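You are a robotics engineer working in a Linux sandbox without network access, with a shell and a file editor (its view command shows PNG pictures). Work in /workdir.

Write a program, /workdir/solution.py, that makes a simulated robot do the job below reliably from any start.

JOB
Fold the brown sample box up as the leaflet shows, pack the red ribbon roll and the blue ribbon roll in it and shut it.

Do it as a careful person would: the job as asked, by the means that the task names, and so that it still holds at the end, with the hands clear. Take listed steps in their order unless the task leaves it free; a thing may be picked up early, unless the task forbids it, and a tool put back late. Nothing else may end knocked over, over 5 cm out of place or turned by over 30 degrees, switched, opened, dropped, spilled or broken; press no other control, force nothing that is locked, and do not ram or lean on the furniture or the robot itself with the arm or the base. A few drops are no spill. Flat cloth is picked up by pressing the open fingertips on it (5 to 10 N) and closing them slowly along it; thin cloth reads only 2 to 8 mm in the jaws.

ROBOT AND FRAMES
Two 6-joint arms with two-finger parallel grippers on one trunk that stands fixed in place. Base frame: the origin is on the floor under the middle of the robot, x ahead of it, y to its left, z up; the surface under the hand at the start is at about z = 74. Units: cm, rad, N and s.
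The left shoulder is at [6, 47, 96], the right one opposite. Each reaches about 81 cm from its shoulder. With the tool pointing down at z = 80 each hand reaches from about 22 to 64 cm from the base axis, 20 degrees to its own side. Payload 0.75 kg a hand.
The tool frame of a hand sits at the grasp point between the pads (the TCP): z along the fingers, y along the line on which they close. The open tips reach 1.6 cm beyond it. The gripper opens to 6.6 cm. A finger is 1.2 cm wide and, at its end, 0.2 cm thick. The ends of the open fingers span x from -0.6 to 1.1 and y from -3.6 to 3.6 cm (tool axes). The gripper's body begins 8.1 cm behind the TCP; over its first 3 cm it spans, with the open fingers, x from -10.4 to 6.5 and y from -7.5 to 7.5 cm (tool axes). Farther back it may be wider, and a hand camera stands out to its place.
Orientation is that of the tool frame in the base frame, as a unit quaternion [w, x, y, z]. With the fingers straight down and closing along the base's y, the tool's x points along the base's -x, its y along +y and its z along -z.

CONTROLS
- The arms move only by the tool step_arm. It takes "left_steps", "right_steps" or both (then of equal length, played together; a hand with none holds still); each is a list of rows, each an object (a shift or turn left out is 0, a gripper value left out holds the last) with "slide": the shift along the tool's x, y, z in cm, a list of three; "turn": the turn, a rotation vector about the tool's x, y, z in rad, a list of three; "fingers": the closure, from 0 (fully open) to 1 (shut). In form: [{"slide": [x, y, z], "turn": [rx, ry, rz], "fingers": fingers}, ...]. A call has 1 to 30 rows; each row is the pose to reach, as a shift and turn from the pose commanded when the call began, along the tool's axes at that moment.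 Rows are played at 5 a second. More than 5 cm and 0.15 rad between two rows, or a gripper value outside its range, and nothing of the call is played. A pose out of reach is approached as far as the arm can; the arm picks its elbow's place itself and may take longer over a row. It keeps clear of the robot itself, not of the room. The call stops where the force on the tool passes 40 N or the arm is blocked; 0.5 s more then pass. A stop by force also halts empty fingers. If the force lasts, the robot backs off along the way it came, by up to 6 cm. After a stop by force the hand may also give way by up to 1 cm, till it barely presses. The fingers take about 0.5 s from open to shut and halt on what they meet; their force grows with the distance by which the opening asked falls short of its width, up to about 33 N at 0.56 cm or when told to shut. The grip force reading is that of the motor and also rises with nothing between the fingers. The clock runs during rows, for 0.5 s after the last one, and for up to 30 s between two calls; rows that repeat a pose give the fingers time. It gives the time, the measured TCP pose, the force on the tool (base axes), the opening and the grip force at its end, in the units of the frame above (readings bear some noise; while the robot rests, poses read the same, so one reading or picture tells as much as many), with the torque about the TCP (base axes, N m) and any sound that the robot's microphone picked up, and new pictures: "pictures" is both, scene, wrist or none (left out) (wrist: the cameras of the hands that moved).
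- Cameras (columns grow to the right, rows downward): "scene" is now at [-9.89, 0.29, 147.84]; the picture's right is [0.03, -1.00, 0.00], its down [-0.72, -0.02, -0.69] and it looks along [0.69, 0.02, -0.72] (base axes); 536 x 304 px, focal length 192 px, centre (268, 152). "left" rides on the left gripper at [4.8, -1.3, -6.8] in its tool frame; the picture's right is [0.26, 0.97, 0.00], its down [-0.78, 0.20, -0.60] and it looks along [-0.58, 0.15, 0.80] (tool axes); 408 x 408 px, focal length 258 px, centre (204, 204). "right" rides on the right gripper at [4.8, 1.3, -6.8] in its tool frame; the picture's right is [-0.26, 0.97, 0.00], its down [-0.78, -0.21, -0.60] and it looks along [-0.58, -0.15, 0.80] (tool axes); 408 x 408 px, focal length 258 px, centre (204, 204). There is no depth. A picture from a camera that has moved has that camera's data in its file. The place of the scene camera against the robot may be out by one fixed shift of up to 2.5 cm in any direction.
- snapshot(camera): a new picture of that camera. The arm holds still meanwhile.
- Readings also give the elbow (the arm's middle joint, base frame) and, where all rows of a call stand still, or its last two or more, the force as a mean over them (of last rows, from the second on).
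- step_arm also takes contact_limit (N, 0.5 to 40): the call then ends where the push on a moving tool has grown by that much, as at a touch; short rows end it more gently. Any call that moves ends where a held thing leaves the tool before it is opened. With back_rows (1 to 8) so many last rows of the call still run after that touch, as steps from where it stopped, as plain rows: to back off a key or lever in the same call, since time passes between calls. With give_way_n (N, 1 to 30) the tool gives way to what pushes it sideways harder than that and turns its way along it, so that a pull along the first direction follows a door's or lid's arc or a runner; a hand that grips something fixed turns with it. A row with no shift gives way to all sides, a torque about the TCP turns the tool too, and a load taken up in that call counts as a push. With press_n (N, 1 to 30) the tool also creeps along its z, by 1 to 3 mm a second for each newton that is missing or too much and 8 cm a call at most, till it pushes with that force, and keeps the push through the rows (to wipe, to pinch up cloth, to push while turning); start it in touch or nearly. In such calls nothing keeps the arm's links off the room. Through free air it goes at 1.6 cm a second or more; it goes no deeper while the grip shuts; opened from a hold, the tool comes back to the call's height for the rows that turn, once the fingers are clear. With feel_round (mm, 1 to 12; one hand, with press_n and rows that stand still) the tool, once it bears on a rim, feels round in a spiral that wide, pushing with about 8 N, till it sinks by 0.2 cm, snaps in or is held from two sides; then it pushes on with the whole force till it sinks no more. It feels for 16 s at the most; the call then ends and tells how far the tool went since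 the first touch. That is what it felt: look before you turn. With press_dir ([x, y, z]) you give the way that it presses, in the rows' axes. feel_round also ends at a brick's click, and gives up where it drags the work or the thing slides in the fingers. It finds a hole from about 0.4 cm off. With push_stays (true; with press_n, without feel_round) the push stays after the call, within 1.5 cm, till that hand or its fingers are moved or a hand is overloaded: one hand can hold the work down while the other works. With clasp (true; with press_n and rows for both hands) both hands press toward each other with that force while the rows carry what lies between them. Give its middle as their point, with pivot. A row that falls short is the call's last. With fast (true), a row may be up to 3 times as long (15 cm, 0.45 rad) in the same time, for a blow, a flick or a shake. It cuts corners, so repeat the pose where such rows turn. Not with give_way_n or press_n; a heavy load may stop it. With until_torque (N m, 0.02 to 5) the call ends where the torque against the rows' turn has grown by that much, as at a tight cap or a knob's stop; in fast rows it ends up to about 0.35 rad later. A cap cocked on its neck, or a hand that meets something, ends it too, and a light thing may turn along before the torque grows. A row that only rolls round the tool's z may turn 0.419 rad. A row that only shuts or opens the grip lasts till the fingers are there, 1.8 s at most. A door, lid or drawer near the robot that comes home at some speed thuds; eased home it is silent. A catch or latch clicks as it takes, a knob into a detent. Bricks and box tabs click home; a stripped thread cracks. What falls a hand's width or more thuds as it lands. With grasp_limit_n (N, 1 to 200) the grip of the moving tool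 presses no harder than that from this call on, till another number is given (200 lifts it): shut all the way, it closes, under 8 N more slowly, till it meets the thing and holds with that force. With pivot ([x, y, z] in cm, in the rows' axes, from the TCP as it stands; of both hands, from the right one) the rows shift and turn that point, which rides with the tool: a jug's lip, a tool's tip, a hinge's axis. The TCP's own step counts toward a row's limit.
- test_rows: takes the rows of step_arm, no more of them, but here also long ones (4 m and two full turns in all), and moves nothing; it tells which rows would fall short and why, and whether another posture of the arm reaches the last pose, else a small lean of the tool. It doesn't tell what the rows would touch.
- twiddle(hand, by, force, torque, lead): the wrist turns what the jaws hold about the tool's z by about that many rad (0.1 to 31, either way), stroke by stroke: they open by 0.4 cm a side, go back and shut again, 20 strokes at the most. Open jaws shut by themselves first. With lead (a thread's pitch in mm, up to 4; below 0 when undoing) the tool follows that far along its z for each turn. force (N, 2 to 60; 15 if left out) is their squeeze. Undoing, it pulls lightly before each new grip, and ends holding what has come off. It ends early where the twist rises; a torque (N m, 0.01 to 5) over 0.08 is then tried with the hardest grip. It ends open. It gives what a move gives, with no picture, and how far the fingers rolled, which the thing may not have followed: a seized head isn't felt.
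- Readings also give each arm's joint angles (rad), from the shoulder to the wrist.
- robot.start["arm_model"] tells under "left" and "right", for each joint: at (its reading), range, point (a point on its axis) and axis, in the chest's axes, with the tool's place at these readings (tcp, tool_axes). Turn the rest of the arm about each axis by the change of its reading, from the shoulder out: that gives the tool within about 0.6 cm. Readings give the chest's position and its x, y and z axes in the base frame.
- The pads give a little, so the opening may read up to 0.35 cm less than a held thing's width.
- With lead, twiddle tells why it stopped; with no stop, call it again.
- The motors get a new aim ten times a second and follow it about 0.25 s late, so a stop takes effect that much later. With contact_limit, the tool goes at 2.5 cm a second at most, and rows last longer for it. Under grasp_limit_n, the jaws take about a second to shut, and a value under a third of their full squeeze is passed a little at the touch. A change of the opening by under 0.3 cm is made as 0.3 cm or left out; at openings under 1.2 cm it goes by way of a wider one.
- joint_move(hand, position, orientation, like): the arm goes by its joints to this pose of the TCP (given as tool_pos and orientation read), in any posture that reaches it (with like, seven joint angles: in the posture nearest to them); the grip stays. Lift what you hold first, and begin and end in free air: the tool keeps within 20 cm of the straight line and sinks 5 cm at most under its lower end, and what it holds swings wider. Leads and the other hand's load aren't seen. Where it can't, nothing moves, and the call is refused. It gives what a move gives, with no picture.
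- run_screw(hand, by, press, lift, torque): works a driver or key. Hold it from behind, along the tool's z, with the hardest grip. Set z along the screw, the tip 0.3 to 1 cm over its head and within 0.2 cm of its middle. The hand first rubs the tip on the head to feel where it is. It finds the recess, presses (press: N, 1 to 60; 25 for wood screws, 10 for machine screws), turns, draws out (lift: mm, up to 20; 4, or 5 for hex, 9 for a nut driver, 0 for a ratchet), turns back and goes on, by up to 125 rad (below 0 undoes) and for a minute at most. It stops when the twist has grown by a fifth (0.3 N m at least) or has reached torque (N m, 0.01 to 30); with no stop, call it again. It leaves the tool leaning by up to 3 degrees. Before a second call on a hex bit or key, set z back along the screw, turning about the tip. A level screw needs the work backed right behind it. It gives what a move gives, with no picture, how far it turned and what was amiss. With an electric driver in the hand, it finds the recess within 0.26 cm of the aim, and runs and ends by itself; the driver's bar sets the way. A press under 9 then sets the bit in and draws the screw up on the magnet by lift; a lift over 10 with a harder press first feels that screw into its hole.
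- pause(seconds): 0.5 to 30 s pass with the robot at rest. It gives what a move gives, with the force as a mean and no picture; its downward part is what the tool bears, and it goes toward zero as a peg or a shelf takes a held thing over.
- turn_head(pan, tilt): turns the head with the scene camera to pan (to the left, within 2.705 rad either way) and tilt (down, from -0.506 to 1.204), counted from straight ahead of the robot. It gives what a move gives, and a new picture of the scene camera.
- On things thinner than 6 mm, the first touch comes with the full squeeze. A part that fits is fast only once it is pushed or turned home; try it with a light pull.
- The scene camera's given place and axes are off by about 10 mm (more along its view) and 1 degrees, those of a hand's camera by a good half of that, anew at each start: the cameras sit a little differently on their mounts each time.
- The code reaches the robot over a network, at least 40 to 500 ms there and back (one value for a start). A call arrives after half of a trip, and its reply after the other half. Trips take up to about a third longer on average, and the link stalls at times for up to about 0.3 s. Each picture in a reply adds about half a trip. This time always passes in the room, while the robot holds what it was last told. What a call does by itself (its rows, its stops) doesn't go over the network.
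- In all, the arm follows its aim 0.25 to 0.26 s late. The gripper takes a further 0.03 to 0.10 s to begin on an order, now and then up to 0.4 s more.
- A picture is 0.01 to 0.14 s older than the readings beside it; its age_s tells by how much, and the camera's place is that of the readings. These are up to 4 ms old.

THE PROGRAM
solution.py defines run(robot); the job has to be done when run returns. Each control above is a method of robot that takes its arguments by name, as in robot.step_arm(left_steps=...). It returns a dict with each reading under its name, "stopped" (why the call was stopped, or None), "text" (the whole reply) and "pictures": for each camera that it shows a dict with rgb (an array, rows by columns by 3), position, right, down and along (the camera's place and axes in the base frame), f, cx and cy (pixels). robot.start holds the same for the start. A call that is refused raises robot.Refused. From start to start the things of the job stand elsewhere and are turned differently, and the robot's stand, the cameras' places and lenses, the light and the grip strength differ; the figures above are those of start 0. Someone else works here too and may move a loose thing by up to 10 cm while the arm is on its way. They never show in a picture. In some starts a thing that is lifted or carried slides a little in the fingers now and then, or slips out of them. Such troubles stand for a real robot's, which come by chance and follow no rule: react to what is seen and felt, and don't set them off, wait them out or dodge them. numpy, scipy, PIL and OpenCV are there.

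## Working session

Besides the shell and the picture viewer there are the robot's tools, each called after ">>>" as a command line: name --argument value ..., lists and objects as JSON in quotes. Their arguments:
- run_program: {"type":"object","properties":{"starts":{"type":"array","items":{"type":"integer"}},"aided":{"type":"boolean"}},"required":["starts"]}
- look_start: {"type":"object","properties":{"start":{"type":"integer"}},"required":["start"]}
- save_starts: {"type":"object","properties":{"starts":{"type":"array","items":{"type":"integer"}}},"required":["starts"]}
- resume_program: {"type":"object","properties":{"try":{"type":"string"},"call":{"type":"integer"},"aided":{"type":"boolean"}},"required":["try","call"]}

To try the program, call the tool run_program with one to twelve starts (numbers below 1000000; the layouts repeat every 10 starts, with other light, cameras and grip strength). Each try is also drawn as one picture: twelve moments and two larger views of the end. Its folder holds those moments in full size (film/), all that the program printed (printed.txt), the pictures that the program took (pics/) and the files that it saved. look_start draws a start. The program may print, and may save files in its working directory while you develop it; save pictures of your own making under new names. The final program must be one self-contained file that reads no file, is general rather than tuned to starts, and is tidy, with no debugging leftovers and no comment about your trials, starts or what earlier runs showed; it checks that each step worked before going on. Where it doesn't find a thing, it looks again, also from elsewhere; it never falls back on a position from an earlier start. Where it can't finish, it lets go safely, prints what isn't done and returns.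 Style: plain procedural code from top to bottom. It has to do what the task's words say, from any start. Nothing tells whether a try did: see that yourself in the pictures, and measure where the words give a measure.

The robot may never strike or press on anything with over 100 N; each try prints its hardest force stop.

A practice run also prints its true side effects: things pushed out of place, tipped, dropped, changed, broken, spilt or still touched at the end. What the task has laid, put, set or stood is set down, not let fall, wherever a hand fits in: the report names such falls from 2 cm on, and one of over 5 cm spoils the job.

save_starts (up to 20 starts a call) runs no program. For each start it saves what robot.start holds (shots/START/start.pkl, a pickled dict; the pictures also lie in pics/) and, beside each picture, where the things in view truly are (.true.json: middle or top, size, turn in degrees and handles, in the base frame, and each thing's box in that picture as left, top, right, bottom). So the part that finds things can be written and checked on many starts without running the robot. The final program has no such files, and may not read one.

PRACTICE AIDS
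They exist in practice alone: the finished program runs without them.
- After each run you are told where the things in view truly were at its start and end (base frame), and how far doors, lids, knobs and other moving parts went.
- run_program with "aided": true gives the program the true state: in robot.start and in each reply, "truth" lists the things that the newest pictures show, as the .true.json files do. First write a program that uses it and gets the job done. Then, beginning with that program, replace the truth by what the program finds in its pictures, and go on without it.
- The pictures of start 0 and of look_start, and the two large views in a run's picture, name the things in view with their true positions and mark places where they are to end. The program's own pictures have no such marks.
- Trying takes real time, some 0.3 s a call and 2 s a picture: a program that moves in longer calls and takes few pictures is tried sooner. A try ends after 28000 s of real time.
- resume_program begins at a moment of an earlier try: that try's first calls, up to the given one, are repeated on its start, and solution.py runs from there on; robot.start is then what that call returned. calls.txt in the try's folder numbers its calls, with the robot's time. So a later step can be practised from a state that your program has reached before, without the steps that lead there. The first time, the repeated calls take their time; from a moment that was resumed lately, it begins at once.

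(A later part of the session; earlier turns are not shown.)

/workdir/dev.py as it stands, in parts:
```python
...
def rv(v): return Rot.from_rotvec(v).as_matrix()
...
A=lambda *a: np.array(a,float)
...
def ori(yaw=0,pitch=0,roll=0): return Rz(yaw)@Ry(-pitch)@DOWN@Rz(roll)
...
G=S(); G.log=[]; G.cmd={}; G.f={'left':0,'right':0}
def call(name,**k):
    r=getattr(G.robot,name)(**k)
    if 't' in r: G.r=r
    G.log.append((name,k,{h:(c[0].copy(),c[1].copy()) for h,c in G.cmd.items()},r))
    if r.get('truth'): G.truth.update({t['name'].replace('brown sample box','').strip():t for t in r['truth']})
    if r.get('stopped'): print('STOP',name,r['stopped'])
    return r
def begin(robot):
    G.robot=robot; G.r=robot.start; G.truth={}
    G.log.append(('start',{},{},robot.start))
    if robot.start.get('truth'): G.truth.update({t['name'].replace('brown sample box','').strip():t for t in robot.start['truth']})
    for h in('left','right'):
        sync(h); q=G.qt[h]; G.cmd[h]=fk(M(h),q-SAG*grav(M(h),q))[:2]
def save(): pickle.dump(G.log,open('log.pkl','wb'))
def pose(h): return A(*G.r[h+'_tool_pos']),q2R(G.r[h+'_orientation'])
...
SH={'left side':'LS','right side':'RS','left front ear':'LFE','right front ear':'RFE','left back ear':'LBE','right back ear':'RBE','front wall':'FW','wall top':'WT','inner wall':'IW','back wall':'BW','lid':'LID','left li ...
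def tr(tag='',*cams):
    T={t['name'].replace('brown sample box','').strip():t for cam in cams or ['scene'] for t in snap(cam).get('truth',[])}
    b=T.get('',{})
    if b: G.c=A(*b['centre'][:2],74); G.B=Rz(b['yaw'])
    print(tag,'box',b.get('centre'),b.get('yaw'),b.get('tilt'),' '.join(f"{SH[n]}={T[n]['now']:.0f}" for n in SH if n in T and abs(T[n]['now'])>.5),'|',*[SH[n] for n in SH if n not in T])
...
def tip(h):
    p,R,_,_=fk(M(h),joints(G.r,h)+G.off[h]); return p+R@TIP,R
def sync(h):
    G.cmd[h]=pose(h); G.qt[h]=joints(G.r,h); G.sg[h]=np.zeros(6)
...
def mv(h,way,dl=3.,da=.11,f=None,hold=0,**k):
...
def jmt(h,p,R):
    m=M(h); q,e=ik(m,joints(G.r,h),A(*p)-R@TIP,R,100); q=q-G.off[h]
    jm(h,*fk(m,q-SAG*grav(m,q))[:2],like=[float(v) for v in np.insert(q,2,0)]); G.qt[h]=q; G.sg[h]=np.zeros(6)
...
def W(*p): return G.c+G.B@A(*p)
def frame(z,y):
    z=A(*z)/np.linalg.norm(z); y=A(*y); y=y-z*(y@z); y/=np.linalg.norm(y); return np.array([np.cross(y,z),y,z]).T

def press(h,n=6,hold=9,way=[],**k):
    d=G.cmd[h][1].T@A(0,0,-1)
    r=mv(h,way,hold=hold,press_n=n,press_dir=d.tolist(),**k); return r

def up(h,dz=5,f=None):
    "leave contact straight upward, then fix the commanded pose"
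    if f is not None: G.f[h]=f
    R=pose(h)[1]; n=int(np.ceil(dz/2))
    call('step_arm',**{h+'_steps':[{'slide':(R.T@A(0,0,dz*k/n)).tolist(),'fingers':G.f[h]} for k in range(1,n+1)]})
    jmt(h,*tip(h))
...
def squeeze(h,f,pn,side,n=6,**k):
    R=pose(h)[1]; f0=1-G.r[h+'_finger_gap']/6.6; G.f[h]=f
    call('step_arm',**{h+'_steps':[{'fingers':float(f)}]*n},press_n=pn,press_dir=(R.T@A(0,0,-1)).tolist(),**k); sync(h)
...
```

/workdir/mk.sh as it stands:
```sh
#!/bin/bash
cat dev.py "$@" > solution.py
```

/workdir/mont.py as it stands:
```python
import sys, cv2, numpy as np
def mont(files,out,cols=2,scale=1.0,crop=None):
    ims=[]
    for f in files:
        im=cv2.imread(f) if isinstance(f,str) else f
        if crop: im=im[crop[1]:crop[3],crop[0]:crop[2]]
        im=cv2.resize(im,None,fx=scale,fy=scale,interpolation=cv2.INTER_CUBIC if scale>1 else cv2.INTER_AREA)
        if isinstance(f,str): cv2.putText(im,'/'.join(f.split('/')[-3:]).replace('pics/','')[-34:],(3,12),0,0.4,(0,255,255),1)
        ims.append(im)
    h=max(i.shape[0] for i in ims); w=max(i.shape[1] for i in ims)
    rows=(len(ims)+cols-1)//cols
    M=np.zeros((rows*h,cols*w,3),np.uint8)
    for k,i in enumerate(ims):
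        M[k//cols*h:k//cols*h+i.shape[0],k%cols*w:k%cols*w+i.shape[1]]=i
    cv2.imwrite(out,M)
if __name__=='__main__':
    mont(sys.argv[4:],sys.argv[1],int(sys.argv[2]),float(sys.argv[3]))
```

>>> resume_program --try "013_start1" --call 6 --aided true

```text
start 1: the program ran to its end; ended at 75 s after 37 calls; force stops 0; side effects: none; picture: runs/016_start1/film.png
truly, at the start (base frame, cm): brown sample box middle [45.9, 3.9, 74.1], turned -178.0 degrees; ribbon roll middle [35.3, 30.0, 74.9], turned -91.0 degrees; brown sample box inside top [45.9, 3.8, 74.3], turned -178.0 degrees; ribbon roll middle [47.2, 32.2, 74.9], turned -73.0 degrees; brown sample box right front ear middle [35.4, 14.3, 74.1], turned to -0.0 degrees (shut 90.0, open 0.0); brown sample box inner wall middle [45.3, 20.1, 74.1], turned to 0.0 degrees (shut 90.0, open 0.0); brown sample box wall top middle [45.4, 17.3, 74.1], turned to -0.0 degrees (shut 90.0, open 0.0); brown sample box front wall middle [45.5, 14.6, 74.1], turned to -0.0 degrees (shut 90.0, open 0.0); brown sample box lid flap middle [47.2, -26.4, 74.1], turned to 0.0 degrees (shut 90.0, open 0.0); brown sample box right side middle [35.8, 3.5, 74.1], turned to -0.0 degrees (shut 90.0, open 0.0); brown sample box left front ear middle [55.6, 15.1, 74.1], turned to -0.0 degrees (shut 90.0, open 0.0); loom cam middle [45.8, -99.5, 74.6], turned 25.0 degrees
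truly, at the end (base frame, cm): brown sample box middle [39.3, -3.9, 74.1], turned -175.0 degrees; ribbon roll middle [35.3, 30.0, 74.9], turned -91.0 degrees; brown sample box inside top [39.3, -4.0, 74.3], turned -175.0 degrees; ribbon roll middle [47.2, 32.2, 74.9], turned -73.0 degrees; brown sample box left side middle [49.4, -3.0, 74.2], turned to 0.5 degrees (shut 90.0, open 0.0); brown sample box left back ear middle [50.2, -13.6, 74.2], turned to 0.5 degrees (shut 90.0, open 0.0); brown sample box back wall middle [40.2, -14.5, 74.2], turned to 0.0 degrees (shut 90.0, open 0.0); brown sample box left front ear middle [48.4, 7.7, 74.2], turned to 0.4 degrees (shut 90.0, open 0.0); brown sample box front wall middle [38.4, 6.7, 74.2], turned to 0.2 degrees (shut 90.0, open 0.0); brown sample box wall top middle [38.1, 9.5, 74.2], turned to -0.0 degrees (shut 90.0, open 0.0); brown sample box left lid wing middle [50.1, -24.1, 74.2], turned to 0.0 degrees (shut 90.0, open 0.0); brown sample box right side middle [29.2, -4.7, 74.2], turned to 0.5 degrees (shut 90.0, open 0.0); brown sample box lid middle [41.0, -24.5, 74.1], turned to -0.0 degrees (shut 90.0, open 0.0); brown sample box right back ear middle [30.1, -15.3, 74.2], turned to 0.2 degrees (shut 90.0, open 0.0); brown sample box inner wall middle [37.9, 12.2, 74.2], turned to -0.0 degrees (shut 90.0, open 0.0); brown sample box right front ear middle [28.3, 6.0, 74.2], turned to 0.3 degrees (shut 90.0, open 0.0)
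truly, parts that move: brown sample box right front ear turns from 90 (shut) to 0 (open) degrees: -0 at the start, -0 to 0.3 on the way, 0.3 at the end; brown sample box inner wall turns from 90 (shut) to 0 (open) degrees: 0 at the start, 0 to 0 on the way, -0 at the end; brown sample box wall top turns from 90 (shut) to 0 (open) degrees: -0 at the start, -0 to -0 on the way, -0 at the end; brown sample box front wall turns from 90 (shut) to 0 (open) degrees: -0 at the start, -0 to 0.7 on the way, 0.2 at the end; brown sample box lid flap turns from 90 (shut) to 0 (open) degrees: 0 at the start, 0 to 0 on the way, 0 at the end; brown sample box right side turns from 90 (shut) to 0 (open) degrees: -0 at the start, -0 to 0.5 on the way, 0.5 at the end; brown sample box left front ear turns from 90 (shut) to 0 (open) degrees: -0 at the start, -0 to 0.4 on the way, 0.4 at the end; brown sample box back wall turns from 90 (shut) to 0 (open) degrees: 0 at the start, 0 to 0.3 on the way, 0 at the end
start box [38.9, -3.7, 74.1] -176.0 0  | IW FL
--- 26 9
press tilt -6.5 gap 6.4 gf 0.1 in -1.26 1.17 out 5.10 0.44 Fz 21.9 M 0.39 ang -1
level tilt -6.2 gap 6.33 gf 0.1 in -1.15 1.11 out 5.14 0.43 Fz 25.3 M 0.25 ang -1
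level tilt -5.3 gap 6.3 gf 0.1 in -1.15 1.06 out 5.13 0.48 Fz 28.4 M 0.25 ang -1
level tilt -4.6 gap 6.33 gf 0.0 in -1.22 0.91 out 5.09 0.40 Fz 27.0 M 0.30 ang -1
level tilt -3.8 gap 6.3 gf 0.2 in -1.21 0.79 out 5.07 0.37 Fz 28.4 M 0.29 ang -1
level tilt -2.1 gap 6.6 gf 0.4 in -1.04 0.73 out 5.56 0.48 Fz 23.0 M -1.03 ang -1
pinch tilt -2.2 gap 6.25 gf 8.6 in -0.95 0.73 out 5.30 0.50 Fz 22.9 M -0.91 ang 0.6
roll tilt 1.0 gap 6.22 gf 8.9 in -0.75 0.76 out 5.47 0.87 Fz 26.1 M -1.28 ang 4.6
roll tilt 3.8 gap 6.2 gf 7.9 in -0.67 0.75 out 5.51 1.16 Fz 27.0 M -1.36 ang 8.2
roll tilt 7.8 gap 5.12 gf 1.8 in -0.06 0.82 out 5.01 1.52 Fz 25.9 M -0.90 ang 0.7
roll tilt 11.1 gap 2.12 gf 1.7 in 1.08 0.76 out 3.16 1.17 Fz 25.6 M -0.42 ang 0.7
end box [39.1, -3.8, 74.1] -176.0 0 LS=1 | LBE FL
--- 26 14
press tilt -6.4 gap 6.42 gf 0.0 in -1.13 1.30 out 5.25 0.58 Fz 18.9 M 0.30 ang -1
level tilt -5.9 gap 6.38 gf 0.1 in -1.15 1.07 out 5.20 0.41 Fz 23.9 M 0.31 ang -1
level tilt -5.4 gap 6.35 gf 0.1 in -1.12 1.10 out 5.20 0.51 Fz 27.4 M 0.32 ang -1
level tilt -4.3 gap 6.33 gf 0.0 in -1.01 1.00 out 5.30 0.52 Fz 27.5 M 0.30 ang -1
level tilt -3.4 gap 6.33 gf 0.0 in -1.06 0.92 out 5.26 0.54 Fz 26.8 M 0.30 ang -1
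level tilt -2.0 gap 6.6 gf 0.0 in -0.93 0.82 out 5.66 0.59 Fz 23.6 M -1.08 ang -1
pinch tilt -1.8 gap 6.22 gf 12.0 in -0.73 0.81 out 5.48 0.62 Fz 23.2 M -0.68 ang 0.3
roll tilt 0.6 gap 6.22 gf 11.9 in -0.61 0.83 out 5.61 0.90 Fz 27.4 M -1.30 ang 3.5
roll tilt 4.0 gap 6.2 gf 13.1 in -0.53 0.72 out 5.65 1.15 Fz 26.6 M -1.31 ang 7.8
roll tilt 7.8 gap 5.58 gf 0.7 in -0.29 0.75 out 5.24 1.50 Fz 26.0 M -0.94 ang 0.3
roll tilt 11.2 gap 2.83 gf 1.4 in 0.98 0.76 out 3.75 1.31 Fz 23.7 M -0.45 ang 0.3
end box [39.3, -3.9, 74.1] -175.0 0  | LBE FL
```

```bash
cd /workdir; cat > e5.py <<'EOF'
def turn(h,ax,deg,py,pn,step=1.,hold=0,**k):
    R=pose(h)[1]; n=max(1,int(np.ceil(abs(deg)/step))); w=R.T@ax*np.radians(deg)
    st=[{'turn':(w*i/n).tolist()} for i in range(1,n+1)]; st+=st[-1:]*hold
    r=call('step_arm',**{h+'_steps':st},pivot=[.39,py,1.6],press_n=pn,press_dir=(R.T@A(0,0,-1)).tolist(),**k); sync(h); return r
def trial(h,hp,o,width,beta,pn,gl,name,top=20,extra=.7,da=2):
        o=G.B@A(*o,0); hp=W(*hp,0); ax=np.cross(o,A(0,0,1)); sh=A(6,47 if h=='left' else -47,0)
        al=ax*np.sign(ax@(hp-sh)); z=A(0,0,-1)*np.cos(np.radians(beta))+al*np.sin(np.radians(beta))
        R0=frame(z,o)
        if R0[:,0]@al>0: R0=frame(z,-o)
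        side=-np.sign(R0[:,1]@o); R=rv(-ax*np.radians(6))@R0
        gap=width+extra+.3; mid=hp+o*(width+.3-gap/2)
        def st(t):
            p,R=tip(h); g=G.r[h+'_finger_gap']; pi=p+side*R[:,1]*(g/2); po=p-side*R[:,1]*g/2
            T={t['name'].replace('brown sample box','').strip():t for t in G.r.get('truth',[])}
            a=T.get(name,{}).get('now',0) if G.r.get('pictures') else -1
            print(t,'t%.1f'%np.degrees(np.arcsin(-side*R[2,1])),'g',g,G.r[h+'_grip_force'],'z %.2f %.2f'%(pi[2]-74,po[2]-74),'F%.0f M%.2f'%(G.r[h+'_force'][2],A(*G.r[h+'_moment'])@ax),'ang',a)
            return a
        jmt(h,mid+A(0,0,4),R); mv(h,[(mid+A(0,0,1.2),R)],f=1-gap/6.6,dl=1.5)
        press(h,10,hold=8); sync(h); turn(h,ax,.1,0,pn,hold=5); m0=A(*G.r[h+'_moment'])@ax
        for i in range(12):
            turn(h,ax,.8,-side*gap/2,pn,hold=1)
            if A(*G.r[h+'_moment'])@ax<m0-.03*pn: break
        st('level')
        squeeze(h,1,pn,side,8,grasp_limit_n=gl,pictures='wrist'); st('pinch')
        for i in range(19):
            turn(h,ax,da,side*(G.r[h+'_finger_gap']/2+.1),pn,pictures='wrist'); a=st('')
            if G.r[h+'_finger_gap']<width-.7 or a>top or (i>1 and a<1.5): break
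        squeeze(h,0,5,side,3); up(h,4); tr('end',h)
def run(robot):
    begin(robot)
    try:
        tr('start')
        for pn,gl in ((26,9),(26,14),(26,22)):
            print('---',pn,gl); trial('right',(-7.6,2),(-1,0),5,10,pn,gl,'left side',19)
    finally: save()
EOF
./mk.sh e5.py
```

```text
(no output)
```

>>> resume_program --try "013_start1" --call 6 --aided true

```text
start 1: the program ran to its end; ended at 110 s after 59 calls; force stops 0; side effects: none; picture: runs/017_start1/film.png
truly, at the start (base frame, cm): brown sample box middle [45.9, 3.9, 74.1], turned -178.0 degrees; ribbon roll middle [35.3, 30.0, 74.9], turned -91.0 degrees; brown sample box inside top [45.9, 3.8, 74.3], turned -178.0 degrees; ribbon roll middle [47.2, 32.2, 74.9], turned -73.0 degrees; brown sample box right front ear middle [35.4, 14.3, 74.1], turned to -0.0 degrees (shut 90.0, open 0.0); brown sample box inner wall middle [45.3, 20.1, 74.1], turned to 0.0 degrees (shut 90.0, open 0.0); brown sample box wall top middle [45.4, 17.3, 74.1], turned to -0.0 degrees (shut 90.0, open 0.0); brown sample box front wall middle [45.5, 14.6, 74.1], turned to -0.0 degrees (shut 90.0, open 0.0); brown sample box lid flap middle [47.2, -26.4, 74.1], turned to 0.0 degrees (shut 90.0, open 0.0); brown sample box right side middle [35.8, 3.5, 74.1], turned to -0.0 degrees (shut 90.0, open 0.0); brown sample box left front ear middle [55.6, 15.1, 74.1], turned to -0.0 degrees (shut 90.0, open 0.0); loom cam middle [45.8, -99.5, 74.6], turned 25.0 degrees
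truly, at the end (base frame, cm): brown sample box middle [37.3, -4.9, 74.1], turned -173.0 degrees; ribbon roll middle [35.3, 30.0, 74.9], turned -91.0 degrees; brown sample box inside top [37.4, -5.0, 74.3], turned -173.0 degrees; ribbon roll middle [47.2, 32.2, 74.9], turned -73.0 degrees; brown sample box left side middle [47.4, -3.5, 74.3], turned to 3.3 degrees (shut 90.0, open 0.0); brown sample box left back ear middle [48.7, -14.0, 74.3], turned to 0.7 degrees (shut 90.0, open 0.0); brown sample box left front ear middle [46.0, 7.1, 74.3], turned to 0.4 degrees (shut 90.0, open 0.0); brown sample box back wall middle [38.7, -15.4, 74.2], turned to 0.0 degrees (shut 90.0, open 0.0); brown sample box front wall middle [36.0, 5.7, 74.2], turned to 0.5 degrees (shut 90.0, open 0.0); brown sample box wall top middle [35.6, 8.5, 74.2], turned to -0.1 degrees (shut 90.0, open 0.0); brown sample box left lid wing middle [49.1, -24.5, 74.2], turned to 0.1 degrees (shut 90.0, open 0.0); brown sample box right side middle [27.3, -6.2, 74.2], turned to 0.3 degrees (shut 90.0, open 0.0); brown sample box inner wall middle [35.2, 11.2, 74.2], turned to -0.0 degrees (shut 90.0, open 0.0); brown sample box lid middle [40.0, -25.4, 74.2], turned to -0.0 degrees (shut 90.0, open 0.0); brown sample box right back ear middle [28.7, -16.6, 74.2], turned to 0.1 degrees (shut 90.0, open 0.0); brown sample box right front ear middle [25.9, 4.5, 74.2], turned to 0.3 degrees (shut 90.0, open 0.0)
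truly, parts that move: brown sample box right front ear turns from 90 (shut) to 0 (open) degrees: -0 at the start, -0 to 0.4 on the way, 0.3 at the end; brown sample box inner wall turns from 90 (shut) to 0 (open) degrees: 0 at the start, 0 to 0 on the way, -0 at the end; brown sample box wall top turns from 90 (shut) to 0 (open) degrees: -0 at the start, -0.1 to -0 on the way, -0.1 at the end; brown sample box front wall turns from 90 (shut) to 0 (open) degrees: -0 at the start, -0 to 0.7 on the way, 0.5 at the end; brown sample box lid flap turns from 90 (shut) to 0 (open) degrees: 0 at the start, 0 to 0 on the way, 0 at the end; brown sample box right side turns from 90 (shut) to 0 (open) degrees: -0 at the start, -0 to 0.3 on the way, 0.3 at the end; brown sample box left front ear turns from 90 (shut) to 0 (open) degrees: -0 at the start, -0 to 0.4 on the way, 0.4 at the end; brown sample box back wall turns from 90 (shut) to 0 (open) degrees: 0 at the start, 0 to 0.3 on the way, 0 at the end
start box [38.9, -3.7, 74.1] -176.0 0  | IW FL
--- 26 9
level t-1.7 g 6.1 4.2 z 0.81 0.63 F24 M-0.99 ang -1
pinch t-1.6 g 5.62 6.9 z 0.78 0.62 F22 M-0.72 ang 0.6
 t0.1 g 5.62 7.1 z 0.78 0.79 F25 M-1.10 ang 2.5
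 t2.9 g 4.67 2.4 z 0.73 0.96 F24 M-0.61 ang 1.5
 t4.9 g 3.25 2.4 z 0.75 1.03 F26 M-0.78 ang 1.4
end box [38.8, -3.8, 74.1] -176.0 0 LS=1 | LBE FL
--- 26 14
level t-2.0 g 6.12 3.8 z 0.80 0.58 F24 M-0.92 ang -1
pinch t-1.5 g 5.55 11.9 z 0.78 0.63 F23 M-0.86 ang 1.7
 t0.0 g 5.55 11.8 z 0.76 0.76 F25 M-1.22 ang 3.5
 t2.0 g 5.55 11.4 z 0.78 0.97 F27 M-1.18 ang 5.7
 t4.3 g 5.53 12.9 z 0.77 1.18 F27 M-1.17 ang 8.5
 t6.6 g 5.5 12.2 z 0.78 1.40 F27 M-1.18 ang 11.0
 t8.9 g 5.5 12.0 z 0.80 1.65 F28 M-1.33 ang 13.6
 t11.1 g 5.47 12.0 z 0.83 1.88 F27 M-1.23 ang 16.1
 t13.0 g 5.45 12.1 z 0.80 2.02 F29 M-1.16 ang 17.4
 t15.5 g 2.8 0.1 z 0.76 1.51 F22 M-0.46 ang 2.2
end box [38.7, -3.9, 74.2] -175.0 0 LS=2 | LBE FL
--- 26 22
level t-1.7 g 6.08 3.4 z 0.83 0.65 F24 M-0.98 ang -1
pinch t-0.9 g 4.47 17.1 z 0.80 0.73 F21 M-0.56 ang 4.0
 t0.6 g 4.45 17.4 z 0.78 0.83 F25 M-0.99 ang 5.6
 t2.5 g 4.45 17.2 z 0.83 1.02 F27 M-1.06 ang 7.4
 t4.6 g 4.45 17.8 z 0.81 1.17 F28 M-1.13 ang 9.5
 t7.4 g 4.45 19.6 z 0.82 1.39 F27 M-1.11 ang 12.1
 t9.1 g 4.45 20.0 z 0.81 1.51 F29 M-1.14 ang 13.7
 t11.2 g 4.45 19.1 z 0.89 1.75 F27 M-1.04 ang 15.7
 t13.0 g 4.45 19.4 z 0.82 1.82 F28 M-1.16 ang 17.3
 t15.5 g 4.45 19.3 z 0.87 2.06 F27 M-1.07 ang 19.5
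end box [37.3, -4.9, 74.1] -173.0 0 LS=3 | LBE FL
```

```bash
cd /workdir; cat >> dev.py <<'EOF'

def turn(h,ax,deg,py,pn,step=1.,hold=0,f=None,slide=(0,0,0),**k):
    R=pose(h)[1]; n=max(1,int(np.ceil(abs(deg)/step))); w=R.T@ax*np.radians(deg); s=R.T@A(*slide)
    st=[{'turn':(w*i/n).tolist(),'slide':(s*i/n).tolist()} for i in range(1,n+1)]; st+=st[-1:]*hold
    if f is not None:
        G.f[h]=f
        for x in st: x['fingers']=float(f)
    r=call('step_arm',**{h+'_steps':st},pivot=[.39,py,1.6],press_n=pn,press_dir=(R.T@A(0,0,-1)).tolist(),**k); sync(h); return r
def gap(h): return G.r[h+'_finger_gap']
def flap(h,hp,o,width,beta,over,name,pn=28,gl=17,log=True,flip=False):
    o=G.B@A(*o,0); hp=W(*hp,0); ax=np.cross(o,A(0,0,1)); sh=A(6,47 if h=='left' else -47,0)
    al=ax*np.sign(ax@(hp-sh)); z=A(0,0,-1)*np.cos(np.radians(beta))+al*np.sin(np.radians(beta))
    R0=frame(z,o)
    if (R0[:,0]@al>0)!=flip: R0=frame(z,-o)
    side=-np.sign(R0[:,1]@o); R=rv(-ax*np.radians(6))@R0
    g0=width+1.1; mid=hp+o*(width+.3-g0/2); pic={'pictures':'wrist'} if log else {}
    tilt=lambda: np.degrees(np.arcsin(-side*tip(h)[1][2,1]/np.cos(np.radians(0))))
    mom=lambda: A(*G.r[h+'_moment'])@ax
    def st(t):
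        T={SH.get(t['name'].replace('brown sample box','').strip()):t for t in G.r.get('truth',[])}
        print(t,'t%.1f'%tilt(),'g',gap(h),G.r[h+'_grip_force'],'F%.0f M%.2f'%(G.r[h+'_force'][2],mom()),'q5 %.2f'%G.r[h+'_joint angles'][5],'ang',T.get(name,{}).get('now') if G.r.get('pictures') else '')
    jmt(h,mid+A(0,0,7),R); mv(h,[(mid+A(0,0,1.1),R)],f=1-g0/6.6,dl=1.5,grasp_limit_n=gl)
    press(h,10,hold=8); sync(h); turn(h,ax,.1,0,pn,hold=5); m0=mom()
    for i in range(12):
        turn(h,ax,.8,-side*g0/2,pn,hold=1)
        if mom()<m0-.03*pn: break
    t0=tilt()+2; st('level')
    inner=lambda: side*(gap(h)/2+.1)
    for k in range(4):
        turn(h,ax,0,0,pn,hold=8,f=1,grasp_limit_n=gl if k==0 else 25,**pic); st('pinch')
        if gap(h)<1.2: break
        turn(h,ax,42,inner(),pn,step=1.5 if k==0 else 3,**pic); st('roll')
        turn(h,ax,0,0,15,hold=3,f=max(0,1-(gap(h)+1.2)/6.6))
        turn(h,ax,t0+3-tilt(),inner(),15,step=4)
    turn(h,ax,t0+over-tilt(),inner(),20,step=3,hold=2,**pic); st('over')
    turn(h,ax,t0-tilt(),inner(),10,step=4,f=.75); up(h,7); tr('free',h)
EOF
cat > e6.py <<'EOF'
def run(robot):
    begin(robot)
    try:
        tr('start')
        flap('right',(-7.6,2),(-1,0),5,10,28,'LS')
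        jmt('right',(35,-30,100),ori(30,0)); tr()
        flap('left',(7.6,-2),(1,0),5,12,28,'RS')
    finally: save()
EOF
./mk.sh e6.py
```

```text
(no output)
```

>>> resume_program --try "013_start1" --call 6 --aided true

```text
start 1: the program ran to its end; ended at 79 s after 32 calls; force stops 2, the hardest at 40 N; side effects: none; picture: runs/018_start1/film.png
truly, at the start (base frame, cm): brown sample box middle [45.9, 3.9, 74.1], turned -178.0 degrees; ribbon roll middle [35.3, 30.0, 74.9], turned -91.0 degrees; brown sample box inside top [45.9, 3.8, 74.3], turned -178.0 degrees; ribbon roll middle [47.2, 32.2, 74.9], turned -73.0 degrees; brown sample box right front ear middle [35.4, 14.3, 74.1], turned to -0.0 degrees (shut 90.0, open 0.0); brown sample box inner wall middle [45.3, 20.1, 74.1], turned to 0.0 degrees (shut 90.0, open 0.0); brown sample box wall top middle [45.4, 17.3, 74.1], turned to -0.0 degrees (shut 90.0, open 0.0); brown sample box front wall middle [45.5, 14.6, 74.1], turned to -0.0 degrees (shut 90.0, open 0.0); brown sample box lid flap middle [47.2, -26.4, 74.1], turned to 0.0 degrees (shut 90.0, open 0.0); brown sample box right side middle [35.8, 3.5, 74.1], turned to -0.0 degrees (shut 90.0, open 0.0); brown sample box left front ear middle [55.6, 15.1, 74.1], turned to -0.0 degrees (shut 90.0, open 0.0); loom cam middle [45.8, -99.5, 74.6], turned 25.0 degrees
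truly, at the end (base frame, cm): brown sample box middle [47.0, -1.3, 74.2], turned -178.0 degrees; ribbon roll middle [35.3, 30.0, 74.9], turned -91.0 degrees; brown sample box inside top [47.0, -1.5, 74.3], turned -178.0 degrees; ribbon roll middle [47.2, 32.2, 74.9], turned -73.0 degrees; brown sample box right side middle [36.9, -1.7, 74.2], turned to -0.1 degrees (shut 90.0, open 0.0); brown sample box right front ear middle [36.5, 9.0, 74.2], turned to 1.2 degrees (shut 90.0, open 0.0); brown sample box right back ear middle [37.3, -12.3, 74.2], turned to 0.3 degrees (shut 90.0, open 0.0); brown sample box front wall middle [46.6, 9.3, 74.2], turned to 0.0 degrees (shut 90.0, open 0.0); brown sample box back wall middle [47.4, -11.9, 74.2], turned to -0.0 degrees (shut 90.0, open 0.0); brown sample box inner wall middle [46.4, 14.9, 74.2], turned to -0.0 degrees (shut 90.0, open 0.0); brown sample box right lid wing middle [38.7, -22.7, 74.2], turned to 0.2 degrees (shut 90.0, open 0.0); brown sample box left side middle [57.1, -0.9, 74.2], turned to 2.2 degrees (shut 90.0, open 0.0); brown sample box lid middle [47.8, -22.0, 74.2], turned to 0.0 degrees (shut 90.0, open 0.0); brown sample box left back ear middle [57.5, -11.5, 74.3], turned to 0.4 degrees (shut 90.0, open 0.0); brown sample box lid flap middle [48.2, -31.6, 74.2], turned to 0.0 degrees (shut 90.0, open 0.0); brown sample box left lid wing middle [56.9, -22.0, 74.2], turned to 0.1 degrees (shut 90.0, open 0.0)
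truly, parts that move: brown sample box right front ear turns from 90 (shut) to 0 (open) degrees: -0 at the start, -0 to 1.2 on the way, 1.2 at the end; brown sample box inner wall turns from 90 (shut) to 0 (open) degrees: 0 at the start, 0 to 0 on the way, -0 at the end; brown sample box wall top turns from 90 (shut) to 0 (open) degrees: -0 at the start, -0 to -0 on the way, -0 at the end; brown sample box front wall turns from 90 (shut) to 0 (open) degrees: -0 at the start, -0 to 0.5 on the way, 0 at the end; brown sample box lid flap turns from 90 (shut) to 0 (open) degrees: 0 at the start, 0 to 0 on the way, 0 at the end; brown sample box right side turns from 90 (shut) to 0 (open) degrees: -0 at the start, -0.2 to 0.4 on the way, -0.1 at the end; brown sample box left front ear turns from 90 (shut) to 0 (open) degrees: -0 at the start, -0 to 0.1 on the way, 0.1 at the end; brown sample box back wall turns from 90 (shut) to 0 (open) degrees: 0 at the start, -0.1 to 0.3 on the way, -0 at the end
start box [38.9, -3.7, 74.1] -176.0 0  | IW FL
level t-1.8 g 6.22 4.5 F26 M-1.09 q5 1.24 ang 
pinch t-1.6 g 5.6 15.4 F25 M-0.88 q5 1.23 ang 0.6
roll t42.4 g 0.0 25.8 F30 M0.16 q5 0.30 ang 2.0
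STOP step_arm stopped in row 1 (right hand): the force on the tool passed its limit at 40 N (the readings are from after the stop); the commanded pose is now the measured one
pinch t3.8 g 0.0 0.0 F1 M-0.07 q5 1.14 ang 2.2
over t31.2 g 0.0 0.0 F20 M-0.01 q5 0.41 ang 2.2
free box [44.0, -0.8, 74.2] -173.0 0 LS=2 | LBE RW FL
 box [44.0, -0.8, 74.2] -173.0 0  | LS LFE
STOP step_arm stopped in row 2 (left hand): the force on the tool passed its limit at 40 N (the readings are from after the stop); the commanded pose is now the measured one
level t-6.3 g 6.12 0.6 F3 M0.28 q5 0.68 ang 
pinch t-7.8 g 0.05 0.1 F28 M0.14 q5 0.62 ang -0.2
over t24.9 g 0.0 0.1 F24 M0.04 q5 1.13 ang -0.2
free box [47.0, -1.3, 74.2] -178.0 0 LS=2 RFE=1 | LW FL
```

```bash
cd /workdir; cat > e5.py <<'EOF'
def trial(h,hp,o,width,beta,pn,sched,name,top=20,extra=.7,da=2):
        o=G.B@A(*o,0); hp=W(*hp,0); ax=np.cross(o,A(0,0,1)); sh=A(6,47 if h=='left' else -47,0)
        al=ax*np.sign(ax@(hp-sh)); z=A(0,0,-1)*np.cos(np.radians(beta))+al*np.sin(np.radians(beta))
        R0=frame(z,o)
        if R0[:,0]@al>0: R0=frame(z,-o)
        side=-np.sign(R0[:,1]@o); R=rv(-ax*np.radians(6))@R0
        g0=width+extra+.3; mid=hp+o*(width+.3-g0/2)
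        def st(t):
            p,R=tip(h); g=G.r[h+'_finger_gap']; pi=p+side*R[:,1]*(g/2); po=p-side*R[:,1]*g/2
            T={t['name'].replace('brown sample box','').strip():t for t in G.r.get('truth',[])}
            a=T.get(name,{}).get('now',0) if G.r.get('pictures') else -1
            print(t,'t%.1f'%np.degrees(np.arcsin(-side*R[2,1])),'g',g,G.r[h+'_grip_force'],'F%.0f M%.2f'%(G.r[h+'_force'][2],A(*G.r[h+'_moment'])@ax),'ang',a)
            return a
        jmt(h,mid+A(0,0,4),R); mv(h,[(mid+A(0,0,1.2),R)],f=1-g0/6.6,dl=1.5)
        press(h,8,hold=8); sync(h); turn(h,ax,.1,0,17,hold=3); turn(h,ax,.1,0,pn,hold=4); m0=A(*G.r[h+'_moment'])@ax
        for i in range(12):
            turn(h,ax,.8,-side*g0/2,pn,hold=1)
            if A(*G.r[h+'_moment'])@ax<m0-.03*pn: break
        st('level')
        turn(h,ax,0,0,pn,hold=8,f=1,grasp_limit_n=sched[0],pictures='wrist'); st('pinch')
        for i in range(19):
            turn(h,ax,da,side*(G.r[h+'_finger_gap']/2+.1),pn,pictures='wrist',grasp_limit_n=sched[min(i,len(sched)-1)]); a=st('')
            if G.r[h+'_finger_gap']<width-1.7 or a>top or (i>1 and a<4): break
        squeeze(h,0,5,side,3); up(h,4); tr('end',h)
def run(robot):
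    begin(robot)
    try:
        tr('start')
        trial('right',(-7.6,2),(-1,0),5,10,26,[16,16,18,20,22,25,28],'left side',45,da=3)
        jmt('right',(35,-30,100),ori(30,0)); tr()
        trial('left',(7.6,-2),(1,0),5,10,26,[16,16,18,20,22,25,28],'right side',45,da=3)
    finally: save()
EOF
./mk.sh e5.py
```

```text
(no output)
```

>>> resume_program --try "013_start1" --call 6 --aided true

```text
start 1: the program ran to its end; ended at 95 s after 50 calls; force stops 0; side effects: none; picture: runs/019_start1/film.png
truly, at the start (base frame, cm): brown sample box middle [45.9, 3.9, 74.1], turned -178.0 degrees; ribbon roll middle [35.3, 30.0, 74.9], turned -91.0 degrees; brown sample box inside top [45.9, 3.8, 74.3], turned -178.0 degrees; ribbon roll middle [47.2, 32.2, 74.9], turned -73.0 degrees; brown sample box right front ear middle [35.4, 14.3, 74.1], turned to -0.0 degrees (shut 90.0, open 0.0); brown sample box inner wall middle [45.3, 20.1, 74.1], turned to 0.0 degrees (shut 90.0, open 0.0); brown sample box wall top middle [45.4, 17.3, 74.1], turned to -0.0 degrees (shut 90.0, open 0.0); brown sample box front wall middle [45.5, 14.6, 74.1], turned to -0.0 degrees (shut 90.0, open 0.0); brown sample box lid flap middle [47.2, -26.4, 74.1], turned to 0.0 degrees (shut 90.0, open 0.0); brown sample box right side middle [35.8, 3.5, 74.1], turned to -0.0 degrees (shut 90.0, open 0.0); brown sample box left front ear middle [55.6, 15.1, 74.1], turned to -0.0 degrees (shut 90.0, open 0.0); loom cam middle [45.8, -99.5, 74.6], turned 25.0 degrees
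truly, at the end (base frame, cm): brown sample box middle [38.2, -2.7, 74.1], turned -176.0 degrees; ribbon roll middle [35.3, 30.0, 74.9], turned -91.0 degrees; brown sample box right side middle [28.3, -3.5, 75.0], turned to 19.6 degrees (shut 90.0, open 0.0); brown sample box right front ear middle [27.5, 7.2, 75.0], turned to 0.2 degrees (shut 90.0, open 0.0); brown sample box right back ear middle [29.1, -14.1, 75.0], turned to 0.3 degrees (shut 90.0, open 0.0); brown sample box front wall middle [37.4, 7.9, 74.2], turned to 0.1 degrees (shut 90.0, open 0.0); brown sample box back wall middle [39.0, -13.3, 74.2], turned to 0.0 degrees (shut 90.0, open 0.0); brown sample box wall top middle [37.2, 10.6, 74.2], turned to -0.0 degrees (shut 90.0, open 0.0); brown sample box inner wall middle [37.0, 13.4, 74.2], turned to -0.0 degrees (shut 90.0, open 0.0); brown sample box left side middle [48.3, -2.0, 74.2], turned to 0.4 degrees (shut 90.0, open 0.0); brown sample box left front ear middle [47.5, 8.8, 74.2], turned to 0.3 degrees (shut 90.0, open 0.0); brown sample box right lid wing middle [30.8, -24.4, 74.2], turned to 0.2 degrees (shut 90.0, open 0.0); brown sample box left back ear middle [49.1, -12.5, 74.2], turned to 0.4 degrees (shut 90.0, open 0.0); brown sample box lid middle [39.8, -23.4, 74.2], turned to -0.0 degrees (shut 90.0, open 0.0); brown sample box lid flap middle [40.6, -33.0, 74.1], turned to -0.0 degrees (shut 90.0, open 0.0); brown sample box left lid wing middle [48.9, -23.0, 74.2], turned to 0.1 degrees (shut 90.0, open 0.0)
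truly, parts that move: brown sample box right front ear turns from 90 (shut) to 0 (open) degrees: -0 at the start, -0 to 0.2 on the way, 0.2 at the end; brown sample box inner wall turns from 90 (shut) to 0 (open) degrees: 0 at the start, 0 to 0 on the way, -0 at the end; brown sample box wall top turns from 90 (shut) to 0 (open) degrees: -0 at the start, -0 to -0 on the way, -0 at the end; brown sample box front wall turns from 90 (shut) to 0 (open) degrees: -0 at the start, -0 to 0.4 on the way, 0.1 at the end; brown sample box lid flap turns from 90 (shut) to 0 (open) degrees: 0 at the start, 0 to 0 on the way, -0 at the end; brown sample box right side turns from 90 (shut) to 0 (open) degrees: -0 at the start, -0 to 45.1 on the way, 19.6 at the end; brown sample box left front ear turns from 90 (shut) to 0 (open) degrees: -0 at the start, -0 to 0.4 on the way, 0.3 at the end; brown sample box back wall turns from 90 (shut) to 0 (open) degrees: 0 at the start, 0 to 0.3 on the way, 0 at the end
start box [38.9, -3.7, 74.1] -176.0 0  | IW FL
level t-1.8 g 6.1 3.6 F24 M-0.86 ang -1
pinch t-1.5 g 5.6 15.8 F23 M-0.86 ang 0.9
 t1.3 g 5.6 15.8 F27 M-1.20 ang 4.2
 t4.6 g 5.58 15.3 F26 M-1.23 ang 8.1
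 t8.0 g 5.55 15.6 F27 M-1.18 ang 12.1
 t11.6 g 3.08 0.8 F25 M-0.53 ang 0.2
end box [38.3, -4.0, 74.1] -176.0 0  | LBE FL
 box [38.3, -4.0, 74.1] -176.0 0  | LS LFE
level t-3.3 g 6.0 0.1 F26 M0.22 ang -1
pinch t-3.5 g 5.28 14.3 F26 M-0.27 ang 0.3
 t-1.2 g 5.25 14.0 F28 M-0.71 ang 2.8
 t1.7 g 5.25 13.4 F30 M-0.77 ang 6.0
 t5.0 g 5.22 16.3 F29 M-0.77 ang 9.6
 t8.4 g 5.2 19.2 F30 M-0.78 ang 13.2
 t11.2 g 5.15 16.8 F29 M-0.81 ang 16.2
 t14.2 g 4.4 22.6 F29 M-0.74 ang 17.6
 t17.5 g 4.4 22.7 F30 M-0.67 ang 20.7
 t20.6 g 4.4 22.5 F28 M-0.70 ang 23.7
 t23.6 g 4.4 22.1 F29 M-0.67 ang 26.7
 t26.6 g 4.38 22.4 F30 M-0.62 ang 29.7
 t29.8 g 4.38 21.8 F29 M-0.65 ang 32.9
 t32.8 g 4.38 21.5 F29 M-0.60 ang 35.8
 t36.1 g 4.38 21.8 F30 M-0.61 ang 39.1
 t39.3 g 4.35 21.3 F29 M-0.55 ang 42.3
 t42.3 g 4.35 21.7 F27 M-0.40 ang 45.1
end box [38.2, -2.7, 74.1] -176.0 0 RS=20 | LW FL
```

```bash
cd /workdir; python3 - <<'EOF'
s=open('e5.py').read()
s=s.replace("""        turn(h,ax,0,0,pn,hold=8,f=1,grasp_limit_n=sched[0],pictures='wrist'); st('pinch')
""","""        turn(h,ax,0,0,pn,hold=5,f=1,grasp_limit_n=6); st('light')
        turn(h,ax,-3.5,side*gap(h)/2,pn,hold=1); st('back')
        turn(h,ax,3.5,side*gap(h)/2,pn,hold=1,pictures='wrist'); st('fwd')
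        turn(h,ax,0,0,pn,hold=3,f=1,grasp_limit_n=sched[0],pictures='wrist'); st('pinch')
""").replace("""        jmt('right',(35,-30,100),ori(30,0)); tr()
        trial('left',(7.6,-2),(1,0),5,10,26,[16,16,18,20,22,25,28],'right side',45,da=3)
""","").replace("[16,16,18,20,22,25,28]","[16,16,18,20]").replace("45,da=3","45,da=4")
open('e5.py','w').write(s)
EOF
./mk.sh e5.py
```

```text
(no output)
```

>>> resume_program --try "013_start1" --call 6 --aided true

```text
start 1: the program ran to its end; ended at 51 s after 22 calls; force stops 0; side effects: none; picture: runs/020_start1/film.png
truly, at the start (base frame, cm): brown sample box middle [45.9, 3.9, 74.1], turned -178.0 degrees; ribbon roll middle [35.3, 30.0, 74.9], turned -91.0 degrees; brown sample box inside top [45.9, 3.8, 74.3], turned -178.0 degrees; ribbon roll middle [47.2, 32.2, 74.9], turned -73.0 degrees; brown sample box right front ear middle [35.4, 14.3, 74.1], turned to -0.0 degrees (shut 90.0, open 0.0); brown sample box inner wall middle [45.3, 20.1, 74.1], turned to 0.0 degrees (shut 90.0, open 0.0); brown sample box wall top middle [45.4, 17.3, 74.1], turned to -0.0 degrees (shut 90.0, open 0.0); brown sample box front wall middle [45.5, 14.6, 74.1], turned to -0.0 degrees (shut 90.0, open 0.0); brown sample box lid flap middle [47.2, -26.4, 74.1], turned to 0.0 degrees (shut 90.0, open 0.0); brown sample box right side middle [35.8, 3.5, 74.1], turned to -0.0 degrees (shut 90.0, open 0.0); brown sample box left front ear middle [55.6, 15.1, 74.1], turned to -0.0 degrees (shut 90.0, open 0.0); loom cam middle [45.8, -99.5, 74.6], turned 25.0 degrees
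truly, at the end (base frame, cm): brown sample box middle [37.4, -4.0, 74.2], turned -172.0 degrees; ribbon roll middle [35.3, 30.0, 74.9], turned -91.0 degrees; brown sample box inside top [37.4, -4.2, 74.3], turned -172.0 degrees; ribbon roll middle [47.2, 32.2, 74.9], turned -73.0 degrees; brown sample box left side middle [47.4, -2.6, 74.2], turned to 1.2 degrees (shut 90.0, open 0.0); brown sample box left back ear middle [48.9, -13.0, 74.2], turned to 0.6 degrees (shut 90.0, open 0.0); brown sample box back wall middle [38.9, -14.6, 74.2], turned to -0.0 degrees (shut 90.0, open 0.0); brown sample box left front ear middle [45.8, 8.1, 74.2], turned to 0.6 degrees (shut 90.0, open 0.0); brown sample box front wall middle [35.8, 6.5, 74.2], turned to 0.1 degrees (shut 90.0, open 0.0); brown sample box left lid wing middle [49.4, -23.5, 74.2], turned to 0.1 degrees (shut 90.0, open 0.0); brown sample box wall top middle [35.4, 9.2, 74.2], turned to -0.0 degrees (shut 90.0, open 0.0); brown sample box lid middle [40.4, -24.6, 74.1], turned to 0.0 degrees (shut 90.0, open 0.0); brown sample box right side middle [27.3, -5.5, 74.2], turned to 0.2 degrees (shut 90.0, open 0.0); brown sample box inner wall middle [35.0, 11.9, 74.2], turned to -0.0 degrees (shut 90.0, open 0.0); brown sample box right back ear middle [28.9, -16.0, 74.2], turned to 0.2 degrees (shut 90.0, open 0.0); brown sample box right front ear middle [25.8, 5.1, 74.2], turned to 0.2 degrees (shut 90.0, open 0.0)
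truly, parts that move: brown sample box right front ear turns from 90 (shut) to 0 (open) degrees: -0 at the start, -0 to 0.2 on the way, 0.2 at the end; brown sample box inner wall turns from 90 (shut) to 0 (open) degrees: 0 at the start, 0 to 0 on the way, -0 at the end; brown sample box wall top turns from 90 (shut) to 0 (open) degrees: -0 at the start, -0 to -0 on the way, -0 at the end; brown sample box front wall turns from 90 (shut) to 0 (open) degrees: -0 at the start, -0 to 0.4 on the way, 0.1 at the end; brown sample box lid flap turns from 90 (shut) to 0 (open) degrees: 0 at the start, 0 to 0 on the way, 0 at the end; brown sample box right side turns from 90 (shut) to 0 (open) degrees: -0 at the start, -0 to 0.2 on the way, 0.2 at the end; brown sample box left front ear turns from 90 (shut) to 0 (open) degrees: -0 at the start, -0 to 0.6 on the way, 0.6 at the end; brown sample box back wall turns from 90 (shut) to 0 (open) degrees: 0 at the start, 0 to 0.2 on the way, -0 at the end
start box [38.9, -3.7, 74.1] -176.0 0  | IW FL
level t-1.9 g 6.1 3.8 F24 M-1.08 ang -1
light t-1.5 g 5.65 5.1 F23 M-0.96 ang -1
back t-3.1 g 5.42 3.6 F22 M0.10 ang -1
fwd t-0.5 g 5.33 6.3 F29 M-1.12 ang 2.9
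pinch t-0.5 g 5.3 15.5 F29 M-1.08 ang 2.9
 t3.3 g 5.28 15.2 F28 M-1.14 ang 7.1
 t7.2 g 5.25 14.8 F27 M-1.17 ang 11.4
 t11.7 g 5.22 15.0 F30 M-1.23 ang 16.0
 t16.5 g 1.68 0.1 F20 M-0.10 ang 0.3
end box [37.4, -4.0, 74.2] -172.0 0 LS=1 LFE=1 LBE=1 | RW FL
```

```bash
cd /workdir; ls runs/020_start1/pics/*right.png; python3 - <<'EOF'
from mont import mont
import glob
f=sorted(glob.glob('runs/020_start1/pics/*right.png'))[1:6]
mont(f,'v/m.png',2,2.8,(90,110,340,240))
EOF
```

```text
runs/020_start1/pics/026_right.png
runs/020_start1/pics/027_right.png
runs/020_start1/pics/029_right.png
runs/020_start1/pics/030_right.png
runs/020_start1/pics/031_right.png
runs/020_start1/pics/033_right.png
runs/020_start1/pics/038_right.png
```

View /workdir/v/m.png

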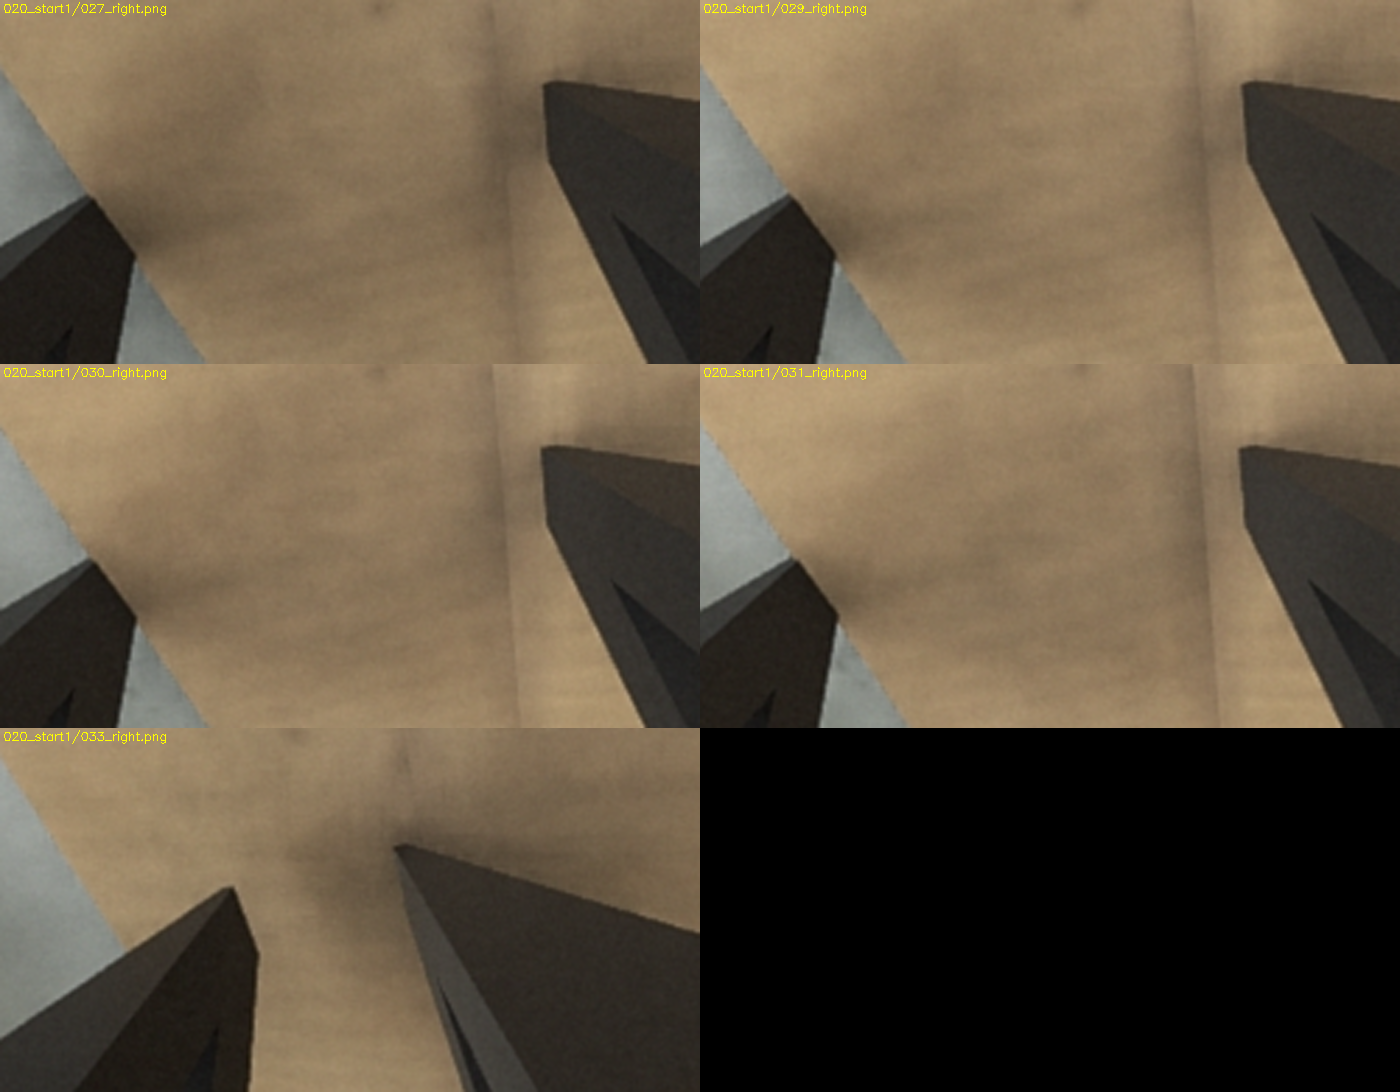

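```bash
cd /workdir; cat > e6.py <<'EOF'
def run(robot):
    begin(robot)
    try:
        tr('start','left'); h='left'; hp=(7.6,-2); o=(1,0); beta=10; name='RS'; pn=24
        o=G.B@A(*o,0); hp=W(*hp,0); ax=np.cross(o,A(0,0,1)); sh=A(6,47 if h=='left' else -47,0)
        al=ax*np.sign(ax@(hp-sh)); z=A(0,0,-1)*np.cos(np.radians(beta))+al*np.sin(np.radians(beta))
        R0=frame(z,o)
        if (R0[:,0]@al>0): R0=frame(z,-o)
        side=-np.sign(R0[:,1]@o); R=R0
        g0=6.; mid=hp+o*(-.7+g0/2); pic={'pictures':'wrist'}
        tilt=lambda: np.degrees(np.arcsin(-side*tip(h)[1][2,1]))
        mom=lambda: A(*G.r[h+'_moment'])@ax
        def st(t):
            T={SH.get(t['name'].replace('brown sample box','').strip()):t for t in G.r.get('truth',[])}
            print(t,'t%.1f'%tilt(),'g',gap(h),G.r[h+'_grip_force'],'F%.0f M%.2f'%(G.r[h+'_force'][2],mom()),'ang',T.get(name,{}).get('now') if G.r.get('pictures') else '')
        jmt(h,mid+A(0,0,7),R); mv(h,[(mid+A(0,0,1.1),R)],f=1-g0/6.6,dl=1.5)
        press(h,10,hold=8); sync(h); turn(h,ax,.1,0,17,hold=3)
        inner=lambda: side*(gap(h)/2+.1)
        for k in range(4):
            for gl in (5,10,16,25):
                turn(h,ax,0,0,pn,hold=7,f=1,grasp_limit_n=gl,**pic); st(('pinch',gl))
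            if gap(h)<1.2: break
            turn(h,ax,30,inner(),pn,step=3,**pic); st('roll')
            turn(h,ax,0,0,15,hold=3,f=max(0,1-(gap(h)+1.2)/6.6))
            turn(h,ax,-tilt(),inner(),15,step=4,**pic); st('free')
        for over in (20,30,40):
            turn(h,ax,over-tilt(),inner(),20,step=3,hold=2,f=1,**pic); st('over')
            turn(h,ax,-tilt(),inner(),15,step=4,f=.5,hold=3,**pic); st('free')
            turn(h,ax,0,0,20,hold=7,f=1,**pic); st('shut')
        turn(h,ax,0,0,10,hold=3,f=.6); up(h,7); tr('free',h)
    finally: save()
EOF
./mk.sh e6.py
```

```text
(no output)
```

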